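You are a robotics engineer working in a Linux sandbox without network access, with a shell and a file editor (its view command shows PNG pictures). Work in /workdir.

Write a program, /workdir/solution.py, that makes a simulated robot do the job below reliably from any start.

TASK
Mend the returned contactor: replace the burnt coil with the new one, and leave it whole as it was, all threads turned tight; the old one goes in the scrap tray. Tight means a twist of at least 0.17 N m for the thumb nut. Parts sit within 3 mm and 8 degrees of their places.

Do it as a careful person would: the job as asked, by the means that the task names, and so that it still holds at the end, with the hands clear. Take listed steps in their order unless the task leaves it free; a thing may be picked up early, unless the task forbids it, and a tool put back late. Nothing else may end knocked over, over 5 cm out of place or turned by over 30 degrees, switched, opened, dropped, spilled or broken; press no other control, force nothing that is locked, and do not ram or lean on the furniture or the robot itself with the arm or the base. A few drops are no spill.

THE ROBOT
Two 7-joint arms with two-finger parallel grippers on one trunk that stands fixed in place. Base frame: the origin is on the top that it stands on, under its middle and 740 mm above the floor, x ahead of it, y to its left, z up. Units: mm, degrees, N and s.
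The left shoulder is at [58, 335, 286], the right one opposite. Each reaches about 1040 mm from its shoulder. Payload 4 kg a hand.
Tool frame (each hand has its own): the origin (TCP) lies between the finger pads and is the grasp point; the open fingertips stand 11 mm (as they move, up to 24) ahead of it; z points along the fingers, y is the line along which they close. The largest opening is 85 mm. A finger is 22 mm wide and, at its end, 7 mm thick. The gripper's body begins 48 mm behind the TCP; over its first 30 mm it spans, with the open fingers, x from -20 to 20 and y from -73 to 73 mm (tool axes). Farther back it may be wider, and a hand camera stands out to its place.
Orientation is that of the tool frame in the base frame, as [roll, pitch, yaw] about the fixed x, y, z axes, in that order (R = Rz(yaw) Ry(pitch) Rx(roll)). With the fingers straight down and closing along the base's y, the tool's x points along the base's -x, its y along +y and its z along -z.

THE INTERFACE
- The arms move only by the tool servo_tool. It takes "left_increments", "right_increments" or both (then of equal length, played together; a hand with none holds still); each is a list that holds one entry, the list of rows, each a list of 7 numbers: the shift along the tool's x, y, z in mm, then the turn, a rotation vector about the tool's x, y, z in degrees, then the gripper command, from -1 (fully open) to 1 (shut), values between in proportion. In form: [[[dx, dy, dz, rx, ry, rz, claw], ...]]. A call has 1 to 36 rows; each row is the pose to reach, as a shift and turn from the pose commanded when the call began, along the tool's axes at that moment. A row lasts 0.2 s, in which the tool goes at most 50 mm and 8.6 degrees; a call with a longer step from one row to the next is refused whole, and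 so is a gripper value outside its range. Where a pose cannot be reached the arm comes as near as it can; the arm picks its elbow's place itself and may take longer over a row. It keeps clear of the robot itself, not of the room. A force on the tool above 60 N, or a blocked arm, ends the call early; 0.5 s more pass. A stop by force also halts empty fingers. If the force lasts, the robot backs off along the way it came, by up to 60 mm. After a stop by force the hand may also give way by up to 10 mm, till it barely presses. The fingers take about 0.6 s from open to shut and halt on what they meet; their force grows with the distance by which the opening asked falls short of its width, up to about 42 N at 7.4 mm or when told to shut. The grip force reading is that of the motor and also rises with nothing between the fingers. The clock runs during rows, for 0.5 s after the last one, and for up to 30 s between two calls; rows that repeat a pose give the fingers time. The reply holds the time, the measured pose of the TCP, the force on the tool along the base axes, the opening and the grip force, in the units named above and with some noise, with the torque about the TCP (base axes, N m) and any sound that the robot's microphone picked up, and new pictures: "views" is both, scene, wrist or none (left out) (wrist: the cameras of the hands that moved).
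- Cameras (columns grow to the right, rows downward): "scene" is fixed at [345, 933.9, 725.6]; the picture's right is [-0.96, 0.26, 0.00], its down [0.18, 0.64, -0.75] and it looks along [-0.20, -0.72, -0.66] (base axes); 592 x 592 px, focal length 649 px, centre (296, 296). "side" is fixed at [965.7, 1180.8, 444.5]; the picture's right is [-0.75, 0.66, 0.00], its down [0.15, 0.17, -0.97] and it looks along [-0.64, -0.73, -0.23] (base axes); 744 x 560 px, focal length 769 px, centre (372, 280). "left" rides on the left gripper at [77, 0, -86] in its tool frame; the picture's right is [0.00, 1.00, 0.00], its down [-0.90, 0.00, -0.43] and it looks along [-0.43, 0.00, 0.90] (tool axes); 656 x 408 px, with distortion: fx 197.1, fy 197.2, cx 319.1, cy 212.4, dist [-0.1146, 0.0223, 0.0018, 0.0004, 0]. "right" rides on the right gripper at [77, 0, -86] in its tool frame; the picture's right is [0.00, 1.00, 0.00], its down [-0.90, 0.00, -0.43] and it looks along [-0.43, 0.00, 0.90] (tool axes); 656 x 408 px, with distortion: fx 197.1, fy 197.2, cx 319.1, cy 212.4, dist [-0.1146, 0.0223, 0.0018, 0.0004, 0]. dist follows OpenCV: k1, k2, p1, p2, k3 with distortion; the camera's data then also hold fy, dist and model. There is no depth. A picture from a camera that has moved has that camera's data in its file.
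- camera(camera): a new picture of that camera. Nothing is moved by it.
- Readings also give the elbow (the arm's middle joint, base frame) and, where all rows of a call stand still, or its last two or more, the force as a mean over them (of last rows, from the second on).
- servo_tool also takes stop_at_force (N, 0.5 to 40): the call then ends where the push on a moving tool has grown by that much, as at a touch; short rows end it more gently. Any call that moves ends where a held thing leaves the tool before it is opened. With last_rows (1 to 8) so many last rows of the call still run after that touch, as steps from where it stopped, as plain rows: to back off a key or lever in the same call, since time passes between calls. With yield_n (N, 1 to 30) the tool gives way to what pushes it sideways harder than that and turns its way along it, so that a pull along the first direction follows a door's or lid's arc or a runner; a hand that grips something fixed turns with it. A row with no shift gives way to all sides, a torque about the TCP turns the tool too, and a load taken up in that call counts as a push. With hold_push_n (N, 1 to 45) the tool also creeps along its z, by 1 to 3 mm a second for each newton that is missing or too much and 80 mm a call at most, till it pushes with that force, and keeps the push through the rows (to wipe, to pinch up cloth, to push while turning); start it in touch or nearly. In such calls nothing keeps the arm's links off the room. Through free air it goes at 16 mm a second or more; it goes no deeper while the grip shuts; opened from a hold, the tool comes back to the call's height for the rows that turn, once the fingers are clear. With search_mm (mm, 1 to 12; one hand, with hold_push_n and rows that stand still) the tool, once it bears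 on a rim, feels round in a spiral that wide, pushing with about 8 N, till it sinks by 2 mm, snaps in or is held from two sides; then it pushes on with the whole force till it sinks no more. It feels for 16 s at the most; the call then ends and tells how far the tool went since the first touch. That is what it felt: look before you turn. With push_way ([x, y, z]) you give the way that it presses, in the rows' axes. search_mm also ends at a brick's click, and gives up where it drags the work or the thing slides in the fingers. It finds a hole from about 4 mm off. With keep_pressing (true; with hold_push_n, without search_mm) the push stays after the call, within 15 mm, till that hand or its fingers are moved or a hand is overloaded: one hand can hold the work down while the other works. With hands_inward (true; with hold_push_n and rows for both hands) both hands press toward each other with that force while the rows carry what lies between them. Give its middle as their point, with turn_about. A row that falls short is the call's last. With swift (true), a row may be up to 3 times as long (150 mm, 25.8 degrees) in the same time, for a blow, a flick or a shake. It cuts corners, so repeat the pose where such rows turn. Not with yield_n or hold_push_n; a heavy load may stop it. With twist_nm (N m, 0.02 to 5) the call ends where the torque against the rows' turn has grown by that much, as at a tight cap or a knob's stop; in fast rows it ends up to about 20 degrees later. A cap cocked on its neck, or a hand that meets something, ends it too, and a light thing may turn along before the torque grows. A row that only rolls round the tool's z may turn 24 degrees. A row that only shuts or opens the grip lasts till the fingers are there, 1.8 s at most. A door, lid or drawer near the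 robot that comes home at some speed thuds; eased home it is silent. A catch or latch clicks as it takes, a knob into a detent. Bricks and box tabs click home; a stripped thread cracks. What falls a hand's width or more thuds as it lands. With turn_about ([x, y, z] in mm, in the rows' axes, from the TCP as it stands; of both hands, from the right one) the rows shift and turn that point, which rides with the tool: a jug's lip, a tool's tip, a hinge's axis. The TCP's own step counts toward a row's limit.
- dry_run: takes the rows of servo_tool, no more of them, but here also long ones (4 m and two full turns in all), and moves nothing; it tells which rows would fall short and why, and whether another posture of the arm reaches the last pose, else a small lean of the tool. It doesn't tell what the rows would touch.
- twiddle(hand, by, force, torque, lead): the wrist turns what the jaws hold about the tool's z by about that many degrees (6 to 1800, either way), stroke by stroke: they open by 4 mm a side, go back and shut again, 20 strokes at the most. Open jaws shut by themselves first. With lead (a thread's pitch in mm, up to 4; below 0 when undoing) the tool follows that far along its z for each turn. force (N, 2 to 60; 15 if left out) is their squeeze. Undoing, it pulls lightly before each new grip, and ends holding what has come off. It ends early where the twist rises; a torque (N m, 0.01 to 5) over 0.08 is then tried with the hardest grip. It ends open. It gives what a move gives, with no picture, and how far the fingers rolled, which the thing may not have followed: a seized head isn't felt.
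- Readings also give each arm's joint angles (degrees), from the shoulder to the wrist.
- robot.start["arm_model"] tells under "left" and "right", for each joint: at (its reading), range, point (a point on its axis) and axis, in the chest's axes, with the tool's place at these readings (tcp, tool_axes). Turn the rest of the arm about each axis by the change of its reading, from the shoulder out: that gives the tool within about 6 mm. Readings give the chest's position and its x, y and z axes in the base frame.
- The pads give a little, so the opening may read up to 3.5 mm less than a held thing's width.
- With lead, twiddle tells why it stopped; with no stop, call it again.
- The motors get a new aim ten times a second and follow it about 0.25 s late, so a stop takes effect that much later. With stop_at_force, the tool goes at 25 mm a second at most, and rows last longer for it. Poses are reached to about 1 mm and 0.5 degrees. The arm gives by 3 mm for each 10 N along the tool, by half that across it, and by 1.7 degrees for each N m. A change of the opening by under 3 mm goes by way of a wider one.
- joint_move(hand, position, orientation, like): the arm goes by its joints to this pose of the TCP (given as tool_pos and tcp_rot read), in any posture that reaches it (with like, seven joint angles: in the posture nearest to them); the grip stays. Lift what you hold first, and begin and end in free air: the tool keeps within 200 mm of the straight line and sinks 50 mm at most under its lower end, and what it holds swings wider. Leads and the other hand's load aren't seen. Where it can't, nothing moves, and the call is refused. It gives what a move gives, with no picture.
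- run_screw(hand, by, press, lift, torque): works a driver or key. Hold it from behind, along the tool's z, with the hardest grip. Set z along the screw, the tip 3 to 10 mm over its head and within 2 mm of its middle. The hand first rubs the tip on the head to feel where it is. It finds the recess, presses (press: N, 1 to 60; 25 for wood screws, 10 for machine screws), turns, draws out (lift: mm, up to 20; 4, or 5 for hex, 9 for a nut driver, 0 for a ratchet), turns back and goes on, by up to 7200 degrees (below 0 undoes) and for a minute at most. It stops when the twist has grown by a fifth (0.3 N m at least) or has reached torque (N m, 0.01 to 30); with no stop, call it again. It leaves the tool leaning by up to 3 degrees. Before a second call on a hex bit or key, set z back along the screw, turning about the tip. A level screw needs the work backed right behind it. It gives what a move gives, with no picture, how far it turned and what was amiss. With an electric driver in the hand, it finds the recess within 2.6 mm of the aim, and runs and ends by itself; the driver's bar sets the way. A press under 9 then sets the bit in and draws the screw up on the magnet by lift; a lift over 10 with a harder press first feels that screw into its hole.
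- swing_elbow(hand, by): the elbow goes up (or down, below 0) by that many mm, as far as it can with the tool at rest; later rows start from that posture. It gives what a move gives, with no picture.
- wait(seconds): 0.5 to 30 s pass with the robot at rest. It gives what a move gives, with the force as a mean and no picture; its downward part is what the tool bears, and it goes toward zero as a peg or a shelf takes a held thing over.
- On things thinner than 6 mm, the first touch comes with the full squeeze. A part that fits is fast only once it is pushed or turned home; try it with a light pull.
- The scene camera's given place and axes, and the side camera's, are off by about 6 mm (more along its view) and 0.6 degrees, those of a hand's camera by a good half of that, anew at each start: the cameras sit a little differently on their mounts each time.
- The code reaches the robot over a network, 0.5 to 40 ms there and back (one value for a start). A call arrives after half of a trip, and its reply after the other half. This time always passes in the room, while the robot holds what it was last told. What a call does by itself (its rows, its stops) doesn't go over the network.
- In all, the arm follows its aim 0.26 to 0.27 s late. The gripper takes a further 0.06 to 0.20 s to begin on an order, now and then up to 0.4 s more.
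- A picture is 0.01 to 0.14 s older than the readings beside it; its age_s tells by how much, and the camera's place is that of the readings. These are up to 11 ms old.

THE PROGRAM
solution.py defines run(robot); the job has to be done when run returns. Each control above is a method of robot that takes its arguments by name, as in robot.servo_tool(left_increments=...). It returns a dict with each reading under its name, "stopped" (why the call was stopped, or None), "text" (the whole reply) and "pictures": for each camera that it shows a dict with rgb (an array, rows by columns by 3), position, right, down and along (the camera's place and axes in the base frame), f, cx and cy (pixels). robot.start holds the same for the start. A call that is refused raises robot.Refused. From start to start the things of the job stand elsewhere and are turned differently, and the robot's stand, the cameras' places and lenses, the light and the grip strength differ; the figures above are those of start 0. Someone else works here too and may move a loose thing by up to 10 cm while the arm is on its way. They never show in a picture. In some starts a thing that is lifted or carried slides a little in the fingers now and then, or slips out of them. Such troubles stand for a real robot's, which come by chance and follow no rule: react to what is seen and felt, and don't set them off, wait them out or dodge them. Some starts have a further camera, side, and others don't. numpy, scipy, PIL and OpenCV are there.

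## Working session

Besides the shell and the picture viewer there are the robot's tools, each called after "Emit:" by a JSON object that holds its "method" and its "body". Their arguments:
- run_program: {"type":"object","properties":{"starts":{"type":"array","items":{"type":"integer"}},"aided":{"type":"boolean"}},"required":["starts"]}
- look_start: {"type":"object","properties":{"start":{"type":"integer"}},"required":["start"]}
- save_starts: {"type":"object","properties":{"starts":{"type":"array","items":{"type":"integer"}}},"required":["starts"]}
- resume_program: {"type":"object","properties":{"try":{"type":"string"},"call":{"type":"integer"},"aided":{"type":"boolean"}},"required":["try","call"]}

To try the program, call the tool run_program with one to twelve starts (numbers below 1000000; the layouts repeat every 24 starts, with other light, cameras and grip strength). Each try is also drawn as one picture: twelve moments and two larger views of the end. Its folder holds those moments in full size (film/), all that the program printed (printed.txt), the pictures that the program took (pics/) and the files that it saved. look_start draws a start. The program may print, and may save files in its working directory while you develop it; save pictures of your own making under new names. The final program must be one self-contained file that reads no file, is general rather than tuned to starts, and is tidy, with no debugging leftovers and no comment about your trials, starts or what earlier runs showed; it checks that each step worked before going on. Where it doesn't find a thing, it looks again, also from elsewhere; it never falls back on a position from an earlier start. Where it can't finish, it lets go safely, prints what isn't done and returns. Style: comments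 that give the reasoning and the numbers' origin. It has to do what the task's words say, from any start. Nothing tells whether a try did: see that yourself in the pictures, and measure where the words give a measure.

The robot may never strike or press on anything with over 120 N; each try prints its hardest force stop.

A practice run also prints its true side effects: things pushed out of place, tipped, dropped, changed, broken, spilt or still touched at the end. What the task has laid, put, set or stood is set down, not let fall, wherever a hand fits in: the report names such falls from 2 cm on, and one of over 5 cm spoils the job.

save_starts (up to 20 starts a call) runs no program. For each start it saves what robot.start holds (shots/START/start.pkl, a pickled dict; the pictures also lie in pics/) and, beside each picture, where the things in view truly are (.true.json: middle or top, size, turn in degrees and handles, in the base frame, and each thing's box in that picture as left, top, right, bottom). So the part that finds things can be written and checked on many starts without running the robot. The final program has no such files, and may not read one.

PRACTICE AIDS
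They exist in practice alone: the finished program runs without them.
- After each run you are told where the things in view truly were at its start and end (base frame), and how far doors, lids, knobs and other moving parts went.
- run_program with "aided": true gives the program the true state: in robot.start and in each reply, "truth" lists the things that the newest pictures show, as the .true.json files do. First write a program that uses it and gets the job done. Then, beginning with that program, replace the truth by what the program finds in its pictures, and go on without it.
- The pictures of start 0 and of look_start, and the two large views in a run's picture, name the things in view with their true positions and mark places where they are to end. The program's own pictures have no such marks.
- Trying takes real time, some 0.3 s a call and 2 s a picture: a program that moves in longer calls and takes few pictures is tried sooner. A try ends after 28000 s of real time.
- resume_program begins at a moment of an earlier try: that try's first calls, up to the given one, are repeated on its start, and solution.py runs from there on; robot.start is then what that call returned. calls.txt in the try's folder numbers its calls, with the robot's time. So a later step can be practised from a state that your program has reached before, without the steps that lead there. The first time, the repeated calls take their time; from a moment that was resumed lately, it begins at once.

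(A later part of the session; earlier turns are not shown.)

Emit:
{"method": "run_program", "body": {"starts": [498,480,482,485,488,502,494,481,484,492,501,503], "aided": true}}

```text
start 498: the program ran to its end; ended at 971 s after 415 calls; force stops 0; side effects: none; picture: runs/040_start498/film.png
truly, at the start (base frame, mm): new coil middle [87.0, -91.0, 25.0], turned 64.0 degrees; contact head middle [10.0, 175.0, 79.0], turned 90.0 degrees; thumb nut middle [10.0, 141.0, 110.0], turned 90.0 degrees; thumb nut middle [10.0, 209.0, 110.0], turned 90.0 degrees; burnt coil middle [12.0, 175.0, 42.0], turned 90.0 degrees; scrap tray top [40.0, 490.0, 4.0], turned 96.0 degrees
truly, at the end (base frame, mm): new coil middle [11.0, 176.0, 42.0], turned 89.0 degrees; sprung armature middle [10.0, 176.0, 70.0], turned 90.0 degrees; contact head middle [10.0, 176.0, 79.0], turned 90.0 degrees; thumb nut middle [10.0, 141.0, 110.0], turned -52.0 degrees; thumb nut middle [10.0, 209.0, 110.0], turned -53.0 degrees; burnt coil middle [40.0, 505.0, 21.0], turned 180.0 degrees; scrap tray top [40.0, 490.0, 4.0], turned 96.0 degrees; magnet housing middle [10.0, 175.0, 62.0], turned 90.0 degrees; repair jig middle [10.0, 175.0, 9.0], turned 90.0 degrees; coil change leaflet middle [-261.0, 281.0, 133.0], turned 86.0 degrees; spare coil kit board middle [57.0, -141.0, 4.0], turned 116.0 degrees; scrap tray middle [40.0, 490.0, 15.0], turned 96.0 degrees
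The contactor is mended.

start 480: the program ran to its end; ended at 887 s after 390 calls; force stops 0; side effects: none; picture: runs/040_start480/film.png
truly, at the start (base frame, mm): new coil middle [68.0, -102.0, 22.0], turned 25.0 degrees; contact head middle [110.0, 175.0, 79.0], turned 90.0 degrees; thumb nut middle [110.0, 141.0, 110.0], turned 90.0 degrees; thumb nut middle [110.0, 209.0, 110.0], turned 90.0 degrees; burnt coil middle [112.0, 175.0, 42.0], turned 90.0 degrees; scrap tray top [191.0, 510.0, 4.0], turned 127.0 degrees; magnet housing middle [110.0, 175.0, 62.0], turned 90.0 degrees; repair jig middle [110.0, 175.0, 9.0], turned 90.0 degrees; spare coil kit board middle [145.0, -133.0, 4.0], turned 85.0 degrees; scrap tray middle [191.0, 510.0, 15.0], turned 127.0 degrees
truly, at the end (base frame, mm): new coil middle [112.0, 174.0, 42.0], turned 89.0 degrees; contact head middle [111.0, 174.0, 79.0], turned 89.0 degrees; thumb nut middle [110.0, 140.0, 110.0], turned -55.0 degrees; thumb nut middle [111.0, 208.0, 110.0], turned -1.0 degrees; burnt coil middle [201.0, 493.0, 21.0], turned -91.0 degrees; scrap tray top [191.0, 510.0, 4.0], turned 127.0 degrees; magnet housing middle [110.0, 174.0, 62.0], turned 89.0 degrees; repair jig middle [110.0, 175.0, 9.0], turned 90.0 degrees; coil change leaflet middle [-119.0, 270.0, 133.0], turned 89.0 degrees; spare coil kit board middle [145.0, -133.0, 4.0], turned 85.0 degrees; yellow box middle [-50.0, 655.0, 8.0], turned 91.0 degrees; scrap tray middle [191.0, 510.0, 15.0], turned 127.0 degrees
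The contactor is mended.

start 482: the program ran to its end; ended at 1029 s after 448 calls; force stops 0; side effects: none; picture: runs/040_start482/film.png
truly, at the start (base frame, mm): new coil middle [153.0, -420.0, 21.0], turned 103.0 degrees; contact head middle [60.0, -175.0, 79.0], turned 90.0 degrees; thumb nut middle [60.0, -209.0, 110.0], turned 90.0 degrees; thumb nut middle [60.0, -141.0, 110.0], turned 90.0 degrees; burnt coil middle [62.0, -175.0, 42.0], turned 90.0 degrees; scrap tray top [51.0, 156.0, 4.0], turned 65.0 degrees; spare coil kit board middle [137.0, -503.0, 4.0], turned 108.0 degrees
truly, at the end (base frame, mm): new coil middle [61.0, -174.0, 42.0], turned 89.0 degrees; contact head middle [59.0, -174.0, 79.0], turned 89.0 degrees; thumb nut middle [59.0, -208.0, 110.0], turned -64.0 degrees; thumb nut middle [60.0, -140.0, 110.0], turned -55.0 degrees; burnt coil middle [53.0, 152.0, 21.0], turned 116.0 degrees; scrap tray top [51.0, 156.0, 4.0], turned 65.0 degrees; magnet housing middle [60.0, -174.0, 62.0], turned 89.0 degrees; repair jig middle [60.0, -174.0, 9.0], turned 90.0 degrees; coil change leaflet middle [-225.0, -208.0, 133.0], turned 105.0 degrees; spare coil kit board middle [137.0, -503.0, 4.0], turned 108.0 degrees; scrap tray middle [51.0, 156.0, 15.0], turned 65.0 degrees
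The contactor is mended.

start 485: the program ran to its end; ended at 1019 s after 463 calls; force stops 0; side effects: none; picture: runs/040_start485/film.png
truly, at the start (base frame, mm): new coil middle [209.0, -444.0, 17.0], turned 90.0 degrees; contact head middle [60.0, -175.0, 79.0], turned 90.0 degrees; thumb nut middle [60.0, -209.0, 110.0], turned 90.0 degrees; thumb nut middle [60.0, -141.0, 110.0], turned 90.0 degrees; burnt coil middle [61.0, -175.0, 42.0], turned 90.0 degrees; scrap tray top [134.0, 86.0, 4.0], turned 97.0 degrees
truly, at the end (base frame, mm): new coil middle [62.0, -175.0, 42.0], turned 89.0 degrees; contact head middle [60.0, -175.0, 79.0], turned 89.0 degrees; thumb nut middle [60.0, -209.0, 110.0], turned -103.0 degrees; thumb nut middle [60.0, -141.0, 110.0], turned 62.0 degrees; burnt coil middle [135.0, 85.0, 21.0], turned -30.0 degrees; scrap tray top [134.0, 86.0, 4.0], turned 97.0 degrees; magnet housing middle [60.0, -175.0, 62.0], turned 89.0 degrees; repair jig middle [60.0, -175.0, 9.0], turned 90.0 degrees; coil change leaflet middle [-193.0, -302.0, 133.0], turned 102.0 degrees; scrap tray middle [134.0, 86.0, 15.0], turned 97.0 degrees; spare coil kit board middle [81.0, -517.0, 4.0], turned 125.0 degrees
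Trying again: the left arm fell short of a pose.
The contactor is mended.

start 488: the program ran to its end; ended at 904 s after 405 calls; force stops 0; side effects: none; picture: runs/040_start488/film.png
truly, at the start (base frame, mm): new coil middle [182.0, 346.0, 17.0], turned -173.0 degrees; contact head middle [140.0, 175.0, 79.0], turned -90.0 degrees; thumb nut middle [140.0, 209.0, 110.0], turned -90.0 degrees; thumb nut middle [140.0, 141.0, 110.0], turned -90.0 degrees; burnt coil middle [138.0, 175.0, 42.0], turned -90.0 degrees; scrap tray top [94.0, -188.0, 4.0], turned -97.0 degrees; coil change leaflet middle [369.0, 202.0, 133.0], turned -100.0 degrees; magnet housing middle [140.0, 175.0, 62.0], turned -90.0 degrees; repair jig middle [140.0, 175.0, 9.0], turned -90.0 degrees
truly, at the end (base frame, mm): new coil middle [138.0, 174.0, 42.0], turned -91.0 degrees; sprung armature middle [141.0, 174.0, 70.0], turned -91.0 degrees; contact head middle [141.0, 174.0, 79.0], turned -91.0 degrees; thumb nut middle [141.0, 209.0, 110.0], turned 88.0 degrees; thumb nut middle [140.0, 141.0, 110.0], turned 123.0 degrees; burnt coil middle [99.0, -183.0, 21.0], turned -121.0 degrees; scrap tray top [94.0, -188.0, 4.0], turned -97.0 degrees; magnet housing middle [140.0, 175.0, 62.0], turned -91.0 degrees; repair jig middle [140.0, 175.0, 9.0], turned -90.0 degrees; coil change leaflet middle [369.0, 202.0, 133.0], turned -100.0 degrees; spare coil kit board middle [88.0, 453.0, 4.0], turned -90.0 degrees
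The contactor is mended.

start 502: the program ran to its end; ended at 1043 s after 461 calls; force stops 0; side effects: none; picture: runs/040_start502/film.png
truly, at the start (base frame, mm): new coil middle [248.0, 491.0, 17.0], turned -118.0 degrees; contact head middle [140.0, 175.0, 79.0], turned -90.0 degrees; thumb nut middle [140.0, 209.0, 110.0], turned -90.0 degrees; thumb nut middle [140.0, 141.0, 110.0], turned -90.0 degrees; burnt coil middle [138.0, 175.0, 42.0], turned -90.0 degrees; scrap tray top [70.0, -173.0, 4.0], turned -114.0 degrees; coil change leaflet middle [366.0, 76.0, 133.0], turned -76.0 degrees; magnet housing middle [140.0, 175.0, 62.0], turned -90.0 degrees
truly, at the end (base frame, mm): new coil middle [139.0, 175.0, 42.0], turned -90.0 degrees; sprung armature middle [141.0, 175.0, 70.0], turned -90.0 degrees; contact head middle [140.0, 175.0, 79.0], turned -91.0 degrees; thumb nut middle [140.0, 209.0, 110.0], turned 122.0 degrees; thumb nut middle [140.0, 141.0, 110.0], turned -133.0 degrees; burnt coil middle [72.0, -170.0, 21.0], turned -120.0 degrees; scrap tray top [70.0, -173.0, 4.0], turned -114.0 degrees; magnet housing middle [140.0, 175.0, 62.0], turned -91.0 degrees; repair jig middle [140.0, 175.0, 9.0], turned -90.0 degrees; coil change leaflet middle [366.0, 76.0, 133.0], turned -76.0 degrees; spare coil kit board middle [56.0, 483.0, 4.0], turned -110.0 degrees
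Trying again: the thumb nut is not where it was.
The contactor is mended.

start 494: the program ran to its end; ended at 933 s after 414 calls; force stops 0; side effects: none; picture: runs/040_start494/film.png
truly, at the start (base frame, mm): new coil middle [53.0, -121.0, 23.0], turned 75.0 degrees; contact head middle [110.0, 175.0, 79.0], turned 90.0 degrees; thumb nut middle [110.0, 141.0, 110.0], turned 90.0 degrees; thumb nut middle [110.0, 209.0, 110.0], turned 90.0 degrees; burnt coil middle [112.0, 175.0, 42.0], turned 90.0 degrees; scrap tray top [188.0, 475.0, 4.0], turned 58.0 degrees; magnet housing middle [110.0, 175.0, 62.0], turned 90.0 degrees; scrap tray middle [188.0, 475.0, 15.0], turned 58.0 degrees; repair jig middle [110.0, 175.0, 9.0], turned 90.0 degrees; spare coil kit board middle [128.0, -124.0, 4.0], turned 75.0 degrees
truly, at the end (base frame, mm): new coil middle [112.0, 174.0, 42.0], turned 89.0 degrees; contact head middle [111.0, 174.0, 79.0], turned 89.0 degrees; thumb nut middle [110.0, 140.0, 110.0], turned -8.0 degrees; thumb nut middle [111.0, 208.0, 110.0], turned -31.0 degrees; burnt coil middle [184.0, 455.0, 21.0], turned -58.0 degrees; scrap tray top [188.0, 475.0, 4.0], turned 58.0 degrees; magnet housing middle [110.0, 174.0, 62.0], turned 89.0 degrees; repair jig middle [110.0, 175.0, 9.0], turned 90.0 degrees; coil change leaflet middle [-191.0, 136.0, 133.0], turned 86.0 degrees; spare coil kit board middle [128.0, -124.0, 4.0], turned 75.0 degrees; yellow box middle [-50.0, 655.0, 8.0], turned 91.0 degrees; scrap tray middle [188.0, 475.0, 15.0], turned 58.0 degrees
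The contactor is mended.

start 481: the program ran to its end; ended at 861 s after 380 calls; force stops 0; side effects: none; picture: runs/040_start481/film.png
truly, at the start (base frame, mm): new coil middle [480.0, 492.0, 17.0], turned -78.0 degrees; contact head middle [364.0, 378.0, 79.0], turned -135.0 degrees; thumb nut middle [388.0, 402.0, 110.0], turned -135.0 degrees; thumb nut middle [340.0, 354.0, 110.0], turned -135.0 degrees; burnt coil middle [363.0, 379.0, 42.0], turned -135.0 degrees; scrap tray top [130.0, 132.0, 4.0], turned -138.0 degrees; spare coil kit board middle [558.0, 639.0, 4.0], turned -131.0 degrees; magnet housing middle [364.0, 378.0, 62.0], turned -135.0 degrees; coil change leaflet middle [564.0, 235.0, 133.0], turned -141.0 degrees; repair jig middle [364.0, 378.0, 9.0], turned -135.0 degrees; yellow box middle [138.0, -74.0, 8.0], turned -134.0 degrees; scrap tray middle [130.0, 132.0, 15.0], turned -138.0 degrees
truly, at the end (base frame, mm): new coil middle [363.0, 379.0, 42.0], turned -135.0 degrees; contact head middle [364.0, 378.0, 79.0], turned -136.0 degrees; thumb nut middle [388.0, 402.0, 110.0], turned 167.0 degrees; thumb nut middle [340.0, 354.0, 110.0], turned 152.0 degrees; burnt coil middle [130.0, 128.0, 21.0], turned 104.0 degrees; scrap tray top [130.0, 133.0, 4.0], turned -138.0 degrees; magnet housing middle [364.0, 378.0, 62.0], turned -136.0 degrees; repair jig middle [364.0, 378.0, 9.0], turned -135.0 degrees; coil change leaflet middle [564.0, 235.0, 133.0], turned -141.0 degrees; spare coil kit board middle [558.0, 639.0, 4.0], turned -131.0 degrees; scrap tray middle [130.0, 133.0, 15.0], turned -138.0 degrees
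The contactor is mended.

start 484: the program ran to its end; ended at 909 s after 402 calls; force stops 0; side effects: none; picture: runs/040_start484/film.png
truly, at the start (base frame, mm): new coil middle [197.0, 409.0, 17.0], turned 98.0 degrees; contact head middle [140.0, 175.0, 79.0], turned -90.0 degrees; thumb nut middle [140.0, 209.0, 110.0], turned -90.0 degrees; thumb nut middle [140.0, 141.0, 110.0], turned -90.0 degrees; burnt coil middle [138.0, 175.0, 42.0], turned -90.0 degrees; scrap tray top [102.0, -177.0, 4.0], turned -88.0 degrees; coil change leaflet middle [444.0, 205.0, 133.0], turned -78.0 degrees; magnet housing middle [140.0, 175.0, 62.0], turned -90.0 degrees; repair jig middle [140.0, 175.0, 9.0], turned -90.0 degrees; yellow box middle [300.0, -305.0, 8.0], turned -89.0 degrees; scrap tray middle [102.0, -177.0, 15.0], turned -88.0 degrees
truly, at the end (base frame, mm): new coil middle [137.0, 176.0, 42.0], turned -90.0 degrees; contact head middle [140.0, 175.0, 79.0], turned -90.0 degrees; thumb nut middle [139.0, 209.0, 110.0], turned 150.0 degrees; thumb nut middle [139.0, 141.0, 110.0], turned 130.0 degrees; burnt coil middle [106.0, -172.0, 21.0], turned -123.0 degrees; scrap tray top [102.0, -177.0, 4.0], turned -88.0 degrees; magnet housing middle [139.0, 175.0, 62.0], turned -90.0 degrees; repair jig middle [140.0, 175.0, 9.0], turned -90.0 degrees; coil change leaflet middle [444.0, 205.0, 133.0], turned -78.0 degrees; spare coil kit board middle [52.0, 482.0, 4.0], turned -80.0 degrees
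The contactor is mended.

start 492: the program ran to its end; ended at 812 s after 367 calls; force stops 0; side effects: none; picture: runs/040_start492/film.png
truly, at the start (base frame, mm): new coil middle [253.0, 442.0, 17.0], turned 149.0 degrees; contact head middle [329.0, 343.0, 79.0], turned -135.0 degrees; thumb nut middle [353.0, 367.0, 110.0], turned -135.0 degrees; thumb nut middle [305.0, 319.0, 110.0], turned -135.0 degrees; burnt coil middle [328.0, 344.0, 42.0], turned -135.0 degrees; scrap tray top [98.0, 117.0, 4.0], turned -120.0 degrees; coil change leaflet middle [518.0, 147.0, 133.0], turned -126.0 degrees; magnet housing middle [329.0, 343.0, 62.0], turned -135.0 degrees; spare coil kit board middle [486.0, 620.0, 4.0], turned -174.0 degrees; repair jig middle [329.0, 343.0, 9.0], turned -135.0 degrees; scrap tray middle [98.0, 117.0, 15.0], turned -120.0 degrees
truly, at the end (base frame, mm): new coil middle [329.0, 344.0, 42.0], turned -136.0 degrees; contact head middle [329.0, 342.0, 79.0], turned -136.0 degrees; thumb nut middle [353.0, 367.0, 110.0], turned 126.0 degrees; thumb nut middle [305.0, 319.0, 110.0], turned 94.0 degrees; burnt coil middle [99.0, 113.0, 21.0], turned 104.0 degrees; scrap tray top [98.0, 117.0, 4.0], turned -120.0 degrees; magnet housing middle [329.0, 343.0, 62.0], turned -136.0 degrees; repair jig middle [329.0, 343.0, 9.0], turned -135.0 degrees; coil change leaflet middle [518.0, 147.0, 133.0], turned -126.0 degrees; spare coil kit board middle [486.0, 620.0, 4.0], turned -174.0 degrees; scrap tray middle [98.0, 117.0, 15.0], turned -120.0 degrees
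The contactor is mended.

start 501: the program ran to its end; ended at 907 s after 398 calls; force stops 0; side effects: none; picture: runs/040_start501/film.png
truly, at the start (base frame, mm): new coil middle [153.0, 371.0, 17.0], turned -68.0 degrees; contact head middle [140.0, 175.0, 79.0], turned -90.0 degrees; thumb nut middle [140.0, 209.0, 110.0], turned -90.0 degrees; thumb nut middle [140.0, 141.0, 110.0], turned -90.0 degrees; burnt coil middle [138.0, 175.0, 42.0], turned -90.0 degrees; scrap tray top [92.0, -148.0, 4.0], turned -95.0 degrees; coil change leaflet middle [444.0, 202.0, 133.0], turned -81.0 degrees; magnet housing middle [140.0, 175.0, 62.0], turned -90.0 degrees
truly, at the end (base frame, mm): new coil middle [138.0, 174.0, 42.0], turned -90.0 degrees; contact head middle [139.0, 174.0, 79.0], turned -90.0 degrees; thumb nut middle [140.0, 209.0, 110.0], turned -177.0 degrees; thumb nut middle [139.0, 141.0, 110.0], turned -134.0 degrees; burnt coil middle [93.0, -133.0, 21.0], turned -119.0 degrees; scrap tray top [92.0, -148.0, 4.0], turned -95.0 degrees; magnet housing middle [140.0, 175.0, 62.0], turned -91.0 degrees; repair jig middle [140.0, 175.0, 9.0], turned -90.0 degrees; coil change leaflet middle [444.0, 202.0, 133.0], turned -81.0 degrees; spare coil kit board middle [63.0, 505.0, 4.0], turned -86.0 degrees; scrap tray middle [92.0, -148.0, 15.0], turned -95.0 degrees
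The contactor is mended.

start 503: the program ran to its end; ended at 910 s after 421 calls; force stops 0; side effects: none; picture: runs/040_start503/film.png
truly, at the start (base frame, mm): new coil middle [605.0, 508.0, 21.0], turned -69.0 degrees; contact head middle [364.0, 378.0, 79.0], turned -135.0 degrees; thumb nut middle [388.0, 402.0, 110.0], turned -135.0 degrees; thumb nut middle [340.0, 354.0, 110.0], turned -135.0 degrees; burnt coil middle [363.0, 379.0, 42.0], turned -135.0 degrees; scrap tray top [115.0, 125.0, 4.0], turned -125.0 degrees; magnet housing middle [364.0, 378.0, 62.0], turned -135.0 degrees; coil change leaflet middle [504.0, 140.0, 133.0], turned -121.0 degrees; repair jig middle [364.0, 378.0, 9.0], turned -135.0 degrees; spare coil kit board middle [531.0, 560.0, 4.0], turned -151.0 degrees; yellow box middle [138.0, -74.0, 8.0], turned -134.0 degrees; scrap tray middle [115.0, 125.0, 15.0], turned -125.0 degrees
truly, at the end (base frame, mm): new coil middle [363.0, 380.0, 42.0], turned -136.0 degrees; contact head middle [364.0, 378.0, 79.0], turned -136.0 degrees; thumb nut middle [388.0, 402.0, 110.0], turned 89.0 degrees; thumb nut middle [340.0, 354.0, 110.0], turned 78.0 degrees; burnt coil middle [114.0, 126.0, 21.0], turned 107.0 degrees; scrap tray top [115.0, 125.0, 4.0], turned -125.0 degrees; magnet housing middle [364.0, 378.0, 62.0], turned -136.0 degrees; repair jig middle [364.0, 378.0, 9.0], turned -135.0 degrees; spare coil kit board middle [531.0, 560.0, 4.0], turned -151.0 degrees; coil change leaflet middle [504.0, 140.0, 133.0], turned -121.0 degrees
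Trying again: the head slipped out of the fingers.
The contactor is mended.
```

```bash
cd /workdir && cat lg.sh && for d in runs/040_*; do echo "== $d: $(cat $d/printed.txt | tr '\n' '|')"; done; ls runs/040_start485; cat t25.py | head -60
```

```text
#!/bin/bash
# lg.sh RUN [level] [from-time] [to-time] [width]: 0 = outline, 1 = no calls, 2 = all
f=/workdir/runs/$1/log.txt; L=${2:-0}
awk -v a=${3:-0} -v b=${4:-99999} '($1+0>=a && $1+0<=b) || $2 !~ /c$/' $f | sed -E 's/ +/ /g; s/\[ /[/g; s/ \]/]/g; s/ tilt 0.0//g; s/ true tilt 0( |$)/ /; s/ \[0\.[0-9]c\]//; s/-> None //' |
if [ $L = 0 ]; then grep -E '^ ?[0-9.]+ [0-9]+c (!|PRINT|REFUSED|END|< (move|unscrew|tighten|survey|find|locate|search)[ ]|= plan|= route)|Error|File|HEARD'
elif [ $L = 1 ]; then grep -vE '[0-9]c (\. agree|> (look_at|recognise|track_c|confirm|check_|take|lift|withdraw|find_s|examine)|< (look_at|withdraw|lift|take|close_in))' | grep -E -v '[0-9]c #.*[0-9]\] *$|picture [0-9]+ '
else grep -vE '[0-9]c (> (look_at|recognise|track_c|confirm)|< look_at)'; fi | sed -E "s/ servo ([lr]) n=/ \1/; s/\{.stop_at_force.: ([0-9.]+)\}/f\1/; s/STOP the force on.*/STOP/; s/(-?180\.|-?179\.[89]) -?0\.[0-2]? //; s/ -?0\. -?0\. -?0\.\]/]/" | cut -c1-${5:-190}
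== runs/040_start480: The contactor is mended.|
== runs/040_start481: The contactor is mended.|
== runs/040_start482: The contactor is mended.|
== runs/040_start484: The contactor is mended.|
== runs/040_start485: Trying again: the left arm fell short of a pose.|The contactor is mended.|
== runs/040_start488: The contactor is mended.|
== runs/040_start492: The contactor is mended.|
== runs/040_start494: The contactor is mended.|
== runs/040_start498: The contactor is mended.|
== runs/040_start501: The contactor is mended.|
== runs/040_start502: Trying again: the thumb nut is not where it was.|The contactor is mended.|
== runs/040_start503: Trying again: the head slipped out of the fingers.|The contactor is mended.|
calls.txt
film
film.png
keep
log.txt
pics
printed.txt
solution.py
import glob,re,numpy as np
for f in sorted(glob.glob('runs/03[89]*/log.txt')):
    L=open(f).read().splitlines()
    for i,l in enumerate(L):
        if 'PRINT Trying again' in l and 'slipped' in l:
            j=max(k for k in range(i) if ' servo ' in L[k])
            if 'FORCED' in L[j-1]: continue
            k=max(k for k in range(j) if '> take(' in L[k])
            t0=float(L[k].split()[0]); name=re.search(r'take\((.*?),',L[k])[1]
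            p0=re.search(r'-> \[(.*?)\]',L[k+1])[1]
            m=re.search(r'n=(\d+) \[(.*?)\].*?-> \[(.*?)\]',L[j]); row=re.search(r'row (\d+)',L[j])
            where=L[j+1].split('!')[1].split()[0] if '!' in L[j+1] else '?'
            nx=[x for x in L[i:] if '< locate' in x][:1]
            end=re.search(r'c=\[(.*?)\].*?tilt (\S+)',nx[0]) if nx else None
            a=lambda s: np.array(s.split(),float)
            print(f.split('/')[1], name, where, 'dt %.1f'%(float(L[j].split()[0])-t0), 'moved',(a(m[3])-a(p0)).round(), 'z',a(m[3])[2].round(), 'row',row and row[1],'/',m[1], 'landed %.0f from hand, tilt %s'%(np.linalg.norm((a(end[1])-a(m[3]))[:2]),end[2]) if end else '')
```

```bash
cd /workdir && sed -n 1,217p src/z_dev.py
```

```text
import os, time, pickle, traceback, functools
np.set_printoptions(precision=1, suppress=True, linewidth=200)
_LOG = open('log.txt', 'w', buffering=1)
os.makedirs('keep', exist_ok=True)
_S = dict(depth=0, n=0, pic=0, t=0.0, truth={}, cell=None, stack=[])
_NAMES = {'new coil': 'new coil', 'burnt coil': 'burnt coil', 'armature': 'sprung armature', 'head': 'contact head',
          'thumb nut': 'thumb nut', 'housing': 'magnet housing', 'jig': 'repair jig', 'board': 'spare coil kit board',
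          'scrap tray': 'scrap tray', 'leaflet': 'coil change leaflet'}


def _log(*a):
    print(f"{_S['t']:6.1f} {time.process_time():5.0f}c " + '  ' * _S['depth'] + ' '.join(str(x) for x in a), file=_LOG)


def _p(T):
    if T is None:
        return 'None'
    return f'{T[:3, 3]} yaw {bearing(T[:3, 0]):.1f} tilt {tilt_of(T):.1f}'


def _err(th):
    if th.pose is None:
        return f'{th.name}: unknown'
    ts = _S['truth'].get(_NAMES.get(th.name), [])
    o = f'{th.name}: c={th.centre} yaw {bearing(th.pose[:3, 0]):.1f} tilt {tilt_of(th.pose):.1f}'
    if ts:
        c = th.centre.copy()
        if 'coil' in th.name:
            c = apply(th.pose, th.shape.centre * (1, 1, 0) + 16.5 * Z)
        t = min(ts, key=lambda t: norm(c - t['centre']))
        o += f" | err {c - t['centre']} dyaw {wrap(bearing(th.pose[:3, 0]) - t['yaw']):.1f} true tilt {t['tilt']}"
    return o


def _short(a):
    if isinstance(a, Thing):
        return a.name
    if isinstance(a, Arm):
        return a.name
    if isinstance(a, Step):
        return f'Step({_short(a.grasp)} -> {_p(a.goal)} last={a.last})'
    if isinstance(a, Nudge):
        return f'Nudge({a.arm.name} at {a.tool[:3, 3]} z={a.tool[:3, 2]} x={a.tool[:3, 0]} by {a.shift} top={a.on_top})'
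    if isinstance(a, Grasp):
        return f'Grasp({a.arm.name} at {a.pose[:3, 3]} y={a.pose[:3, 1]} z={a.pose[:3, 2]} w={a.width:.1f} o={a.opening:.0f})'
    if isinstance(a, np.ndarray):
        return _p(a) if a.shape == (4, 4) else str(a) if a.size < 7 else f'arr{a.shape}'
    if isinstance(a, (list, tuple)):
        if a and isinstance(a[0], View):
            return 'views' + str([getattr(v, 'idx', '-') for v in a])
        return '[' + ', '.join(_short(x) for x in a) + ']' if len(a) < 4 else f'list{len(a)}'
    if isinstance(a, View):
        return f"view{getattr(a, 'idx', '-')}"
    if isinstance(a, (float, np.floating)):
        return f'{a:.2f}'
    return str(a)[:60]


def _trace(cls, name, quiet=False):
    f = getattr(cls, name)

    @functools.wraps(f)
    def g(self, *a, **k):
        head = f"{name}({', '.join(_short(x) for x in a)})"
        if not quiet:
            _log('>', head)
            _S['depth'] += 1
        _S['stack'].append(name + ':' + (a[0].name if a and isinstance(a[0], Thing) else ''))
        c0 = time.process_time()
        try:
            r = f(self, *a, **k)
        except Exception as e:
            _S['depth'] -= not quiet
            _S['stack'].pop()
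            _log('!', name, type(e).__name__, e)
            raise
        _S['depth'] -= not quiet
        _S['stack'].pop()
        th = [x for x in a if isinstance(x, Thing)]
        cell = _S['cell']
        extra = ''
        if name in ('track_contactor', 'survey'):
            extra = _err(cell.housing)
        elif name == 'check_hold':
            extra = _err(a[0].held) + f' hold {a[0].hold[:3, 3]} {rotvec(_S["job"].grasp.pose[:3, :3] @ a[0].hold[:3, :3])}'
        elif name == 'find_surroundings':
            for t in (cell.leaflet, cell.tray, cell.board, cell.new_coil):
                _log('   ', _err(t))
        elif th and name not in ('quality', 'candidates', 'recognise'):
            extra = _err(th[0])
        if name == 'candidates':
            r_ = ' '.join(f'{s:.2f}@{p[:2, 3]}/{bearing(p[:3, 0]):.0f}' for s, p in r)
        elif name == 'route':
            r_ = None if r is None else f'{len(r)} legs'
        else:
            r_ = _short(r)
        if name == 'route' and r is not None and time.process_time() - c0 < 1:
            return r
        _log('<' if not quiet else '=', head if quiet else name, '->', r_, extra, f'[{time.process_time() - c0:.1f}c]')
        return r
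    setattr(cls, name, g)


for _n in ('survey', 'find_surroundings', 'look_at', 'recognise', 'examine', 'search', 'locate', 'confirm', 'track_contactor'):
    _trace(Cell, _n)
_trace(Cell, 'candidates', True)
_trace(Arm, 'route', True)
_trace(Planner, 'plan', True)
_trace(Planner, 'nudge', True)
for _n in ('withdraw', 'close_in', 'take', 'lift', 'check_hold', 'set_down', 'insert', 'check_seat', 'move', 'find', 'unscrew',
           'tighten', 'draw_up', 'let_go', 'nudge'):
    _trace(Job, _n)
_agreement = agreement


def agreement(thing, views, others):
    r = _agreement(thing, views, others)
    _log(f'. agree {thing.name} e={r[0]:.2f} c={r[1]:.2f} q={r[0] + r[1] / 2:.2f} at {_p(thing.pose)}')
    return r


_view_init = View.__init__


def _vi(self, picture, *a, **k):
    _view_init(self, picture, *a, **k)
    self.idx = picture.get('idx', '-')


View.__init__ = _vi


def _keep(reply, state):
    if 'truth' in reply:
        seen = {}
        for t in reply['truth']:
            if 'centre' in t:
                seen.setdefault(t['name'], []).append(t)
        _S['truth'].update(seen)
    for name, pic in (reply.get('pictures') or {}).items():
        pic['idx'] = _S['pic']
        cell = _S['cell']
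        d = dict(tag='/'.join(_S['stack'][-2:]), cam=name, pic={**pic, 'rgb': cv2.imencode('.png', np.asarray(pic['rgb']))[1]},
                 truth=reply.get('truth'), reply={k: v for k, v in state.items() if k not in ('pictures', 'truth', 'text')})
        if cell:
            d['poses'] = [(t.name, t.pose) for t in (cell.jig, cell.housing, cell.tray, cell.board, cell.leaflet, *cell.parts)]
            d['fitted'] = [p.fitted for p in cell.parts]
            d['mounts'] = {a.name: (a.camera.mount, a.camera.stiffness) for a in cell.arms}
            d['held'] = {a.name: (cell.parts.index(a.held), a.hold) for a in cell.arms if a.held}
        pickle.dump(d, open(f"keep/{_S['pic']:03d}.pkl", 'wb'))
        _S['pic'] += 1


class _Proxy:
    def __init__(self, robot):
        self._r, self.start, self.Refused = robot, robot.start, robot.Refused
        self._state = dict(robot.start)
        _keep(robot.start, self._state)

    def __getattr__(self, name):
        def call(**k):
            _S['n'] += 1
            if _S['t'] > float(DEV.get('limit', 1500)):
                raise SystemError('dev time limit')
            try:
                r = getattr(self._r, name)(**k)
            except Exception as e:
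                _log('REFUSED', name, e, str(k)[:600])
                raise
            self._state.update(r)
            _S['t'] = r.get('t', _S['t'])
            if name == 'camera':
                _log(f"#{_S['n']} picture {_S['pic']} {k['camera']}")
            else:
                hand = k.get('hand') or (_S['cell'].worker.name if name == 'wait' and _S['cell'].worker else None) or ('left' if 'left_increments' in k else 'right')
                rows = k.get(hand + '_increments', [[]])[0]
                opt = {a: b for a, b in k.items() if 'increments' not in a and a != 'hand'}
                s = self._state
                _log(f"#{_S['n']} {name[:5]} {hand[0]} n={len(rows)} {np.array(rows[-1][:6]) if rows else ''} {opt or ''} ->",
                     np.array(s[hand + '_tool_pos']), np.array(s[hand + '_tcp_rot']), 'F', np.array(s[hand + '_ft_force']),
                     'T', s[hand + '_ft_torque'][2], 'w', s[hand + '_grip_width'], s[hand + '_grip_force'],
                     'q', np.array(s[hand + '_joint angles']).round().astype(int)[[2, 3, 5, 6]], 'el%.0f' % _S['cell'].arms[hand == 'right'].posture(frame(s[hand + '_tool_pos'], Rotation.from_euler('xyz', s[hand + '_tcp_rot'], degrees=True).as_matrix())[None])[0][0].__sub__(s[hand + '_elbow']).__pow__(2).sum() ** .5,
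                     ('STOP ' + r['stopped'][:50]) if r.get('stopped') else '', 'SHORT' if any('out of reach' in a for a in r) else '',
                     ('HEARD ' + str(r['heard'])) if r.get('heard') else '')
            _keep(r, self._state)
            return r
        return call


_job_init, _tasks, _run = Job.__init__, Job.tasks, run


def _ji(self, robot):
    _job_init(self, robot)
    _S['cell'], _S['job'] = self.cell, self


Job.__init__ = _ji
Job.tasks = lambda self: _tasks(self)[:int(DEV.get('tasks', 99))]
if 'extra' in DEV:
    exec(open('/workdir/src/' + DEV['extra']).read())


def print(*a, file=None, _print=print):
    _print(*a, file=file)
    if file is None:
        _log('PRINT', *a)


def run(robot):
    try:
        _run(_Proxy(robot))
    except Exception:
        _log(traceback.format_exc())
        print(traceback.format_exc()[-400:])
    import resource
    _log('END', resource.getrusage(resource.RUSAGE_SELF).ru_maxrss // 1000, 'MB')
```

```bash
cd /workdir && grep -n -B14 -A12 'PRINT Trying' runs/040_start485/log.txt | cut -c1-230 | grep -v agree; echo; echo "--- last torque in draw_up per nut"; for d in runs/040_*; do echo -n "$d: "; grep -B1 '< draw_up' $d/log.txt | grep -oE ' T -?[0-9.]+' | tr '\n' ' '; grep '< draw_up' $d/log.txt | grep -oE '\-> [0-9]+' | tr '\n' ' '; tail -1 $d/log.txt; done; sed -i 's/03\[89\]/0[34][089]/' t25.py; python3 t25.py
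```

```text
195- 233.7    26c     #78 servo l n=13 [-0.   0.2 60.1 -0.   0.1 -0. ] {'stop_at_force': 5} -> [  60.7 -209.1  129.1] [-179.8    0.1   42.3] F [ 0.1 -0.1 -0.2] T -0.01 w 39.1 0.1 q [  34   83   62 -112] el93   
196- 233.7    26c     #79 picture 26 left
197- 233.7    26c     > track_contactor(views[26])
199- 233.7    26c     < track_contactor -> None housing: c=[  60.5 -174.6   62. ] yaw 90.2 tilt 0.0 | err [ 0.5  0.4 -0. ] dyaw 0.2 true tilt 0 [0.2c]
200- 233.7    26c     > confirm(thumb nut, views[26])
202- 233.7    26c     < confirm -> 0.13 thumb nut: c=[  60.5 -208.7  110.5] yaw 90.2 tilt 0.0 | err [0.5 0.3 0.5] dyaw 0.2 true tilt 0 [0.0c]
203- 233.7    26c   < close_in -> None thumb nut: c=[  60.5 -208.7  110.5] yaw 90.2 tilt 0.0 | err [0.5 0.3 0.5] dyaw 0.2 true tilt 0 [0.9c]
204- 233.7    26c   #80 dry_r l n=36 [ 0.  0.  0.  0.  0. 44.]  -> [  60.7 -209.1  129.1] [-179.8    0.1   42.3] F [ 0.1 -0.1 -0.2] T -0.01 w 39.1 0.1 q [  34   83   62 -112] el93   
205- 233.7    26c   #81 dry_r l n=36 [  0.   0.   0.   0.   0. -44.]  -> [  60.7 -209.1  129.1] [-179.8    0.1   42.3] F [ 0.1 -0.1 -0.2] T -0.01 w 39.1 0.1 q [  34   83   62 -112] el93   
206- 235.1    26c   #82 servo l n=2 [ 0.  0.  0.  0.  0. 36.]  -> [  60.7 -210.1  129.7] [-179.9    0.    15.1] F [-0.5  0.5  0.2] T 0.04 w 39.1 0.1 q [ 14  82  59 -96] el34  SHORT 
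207- 236.0    26c   #83 swing l n=0  {'by': 300} -> [  60.5 -209.8  129.8] [-179.9    0.    15.2] F [-0.2  0.2  0.1] T 0.01 w 39.1 0.1 q [ 15  82  59 -96] el34  SHORT 
208- 236.0    26c ! unscrew NoWay the left arm fell short of a pose
209: 236.0    26c PRINT Trying again: the left arm fell short of a pose.
210- 236.0    26c > withdraw()
211- 238.1    26c   #84 wait l n=0  {'seconds': 1.5} -> [  60.5 -209.8  129.7] [-179.9    0.    15.2] F [-0.5 -0.7 -0.1] T 0.01 w 39.1 0.0 q [ 15  82  59 -96] el34   
212- 239.4    27c   #85 servo l n=4 [ -0.   0. -30.   0.   0.   0.]  -> [  61.1 -209.1  159.7] [-180.     0.    15.2] F [ 0.7  0.6 -0.2] T 0.02 w 39.1 0.1 q [ 15  80  63 -97] el33   
213- 240.8    27c   #86 servo l n=4 [  0.  -0. -30.   0.   0.   0.]  -> [  60.9 -209.4  189.3] [-179.9    0.    15.2] F [1.6 0.2 0.5] T -0.03 w 39.1 0.1 q [ 15  77  67 -98] el33   
214- 242.2    27c   #87 servo l n=4 [  0.  -0. -30.   0.   0.   0.]  -> [  60.9 -209.3  219.9] [-180.     0.    15.2] F [ 0.3 -0.4 -0.3] T 0.01 w 39.1 0.1 q [ 15  74  72 -98] el31   
215- 242.2    27c < withdraw -> None  [0.0c]
216- 242.2    27c > unscrew(thumb nut)
217- 242.2    27c   > close_in(thumb nut, Grasp(left at [ 0.   0.  27.5] y=[ 0.7 -0.7  0. ] z=[ 0.  0. -1.] w=24.7 o=39))
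218- 247.8    27c     #88 servo l n=24 [ 31.3 -37.4  13.8  -0.2   0.3 149.7]  -> [  80.7 -164.9  206.1] [-180.    -0.1 -134.6] F [-1.   0.4 -0.4] T 0.01 w 39.1 0.0 q [-20  85  66  38] el53   
219- 251.1    27c     #89 servo l n=14 [ 45.5 -15.7  16.6  -0.3  -0.   87.3]  -> [  60.6 -208.1  188.6] [-179.9   -0.2  137.8] F [ 0.7  0.5 -0.6] T 0.0 w 39.1 0.0 q [-40  76  71 112] el110   
220- 253.2    27c     #90 servo r n=7 [-12.4 -98.6  -0.8  -0.2  -0.  -14.8]  -> [  60.3 -709.7  380.8] [180.    0.  -90.2] F [-0.2  0.6  0.9] T 0.04 w 85.2 0.0 q [ 7 83 88  1] el2   
221- 253.2    27c     #91 picture 27 left

--- last torque in draw_up per nut
runs/040_start480:  T 0.46  T 0.48 -> 5 -> 5  886.9    50c END 208 MB
runs/040_start481:  T 0.42  T 0.46 -> 5 -> 5  861.1    47c END 208 MB
runs/040_start482:  T 0.42  T 0.38 -> 5 -> 5 1028.7    57c END 535 MB
runs/040_start484:  T 0.38  T 0.29 -> 5 -> 5  908.7    47c END 211 MB
runs/040_start485:  T 0.42  T 0.45 -> 5 -> 5 1018.9    64c END 437 MB
runs/040_start488:  T 0.46  T 0.42 -> 5 -> 5  904.4    50c END 272 MB
runs/040_start492:  T 0.45  T 0.34 -> 5 -> 5  812.5    43c END 283 MB
runs/040_start494:  T 0.45  T 0.36 -> 5 -> 5  933.0    54c END 446 MB
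runs/040_start498:  T 0.41  T 0.37 -> 5 -> 5  970.9    66c END 208 MB
runs/040_start501:  T 0.52  T 0.46 -> 5 -> 5  907.3    47c END 208 MB
runs/040_start502:  T 0.34  T 0.46 -> 5 -> 5 1043.3    66c END 519 MB
runs/040_start503:  T 0.43  T 0.46 -> 5 -> 5  910.4    54c END 283 MB
038_start53 thumb nut set_down dt 12.1 moved [-98.  91.  21.] z 158.0 row 11 / 17 landed 150 from hand, tilt 180.0
038_start53 armature lift dt 4.8 moved [-0. -0. 56.] z 95.0 row 1 / 8 landed 62 from hand, tilt 143.6
039_start101 new coil set_down dt 6.3 moved [ 15. 187.  57.] z 87.0 row 12 / 12 landed 71 from hand, tilt 0.5
039_start101 head lift dt 5.4 moved [ 0. -0. 55.] z 92.0 row 1 / 5 landed 22 from hand, tilt 0.0
039_start105 thumb nut set_down dt 11.6 moved [ 75.  78. -11.] z 124.0 row 13 / 16 landed 52 from hand, tilt 0.0
039_start105 armature insert dt 9.3 moved [-334. -111.  136.] z 176.0 row 26 / 26 landed 124 from hand, tilt 62.2
039_start105 armature lift dt 3.5 moved [ 1.  0. 56.] z 96.0 row None / 6 landed 26 from hand, tilt 62.2
039_start107 head set_down dt 11.9 moved [354. 156.  -1.] z 90.0 row 28 / 28 landed 52 from hand, tilt 0.2
039_start114 thumb nut set_down dt 11.7 moved [100. -65. 122.] z 257.0 row 12 / 22 
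039_start96 thumb nut lift dt 5.5 moved [-0. -1. 20.] z 155.0 row None / 5 landed 64 from hand, tilt 48.5
039_start96 armature lift dt 5.3 moved [ 0.  0. 79.] z 168.0 row 7 / 7 landed 1 from hand, tilt 1.8
039_start96 armature lift dt 3.1 moved [-0.  1. 55.] z 95.0 row None / 6 landed 35 from hand, tilt 62.2
039_start98 burnt coil lift dt 6.1 moved [ -1.  -0. 105.] z 162.0 row 9 / 9 landed 2 from hand, tilt 5.5
039_start98 armature lift dt 3.1 moved [ 0.  0. 54.] z 95.0 row None / 6 landed 33 from hand, tilt 62.2
039_start98 armature lift dt 3.2 moved [ 0. -1. 50.] z 80.0 row 6 / 6 landed 1 from hand, tilt 62.2
039_start98 armature lift dt 4.7 moved [ 1.  1. 54.] z 95.0 row 6 / 6 landed 15 from hand, tilt 62.2
040_start503 head insert dt 8.5 moved [-156.  -52.  137.] z 174.0 row 19 / 36 landed 53 from hand, tilt 0.0
```

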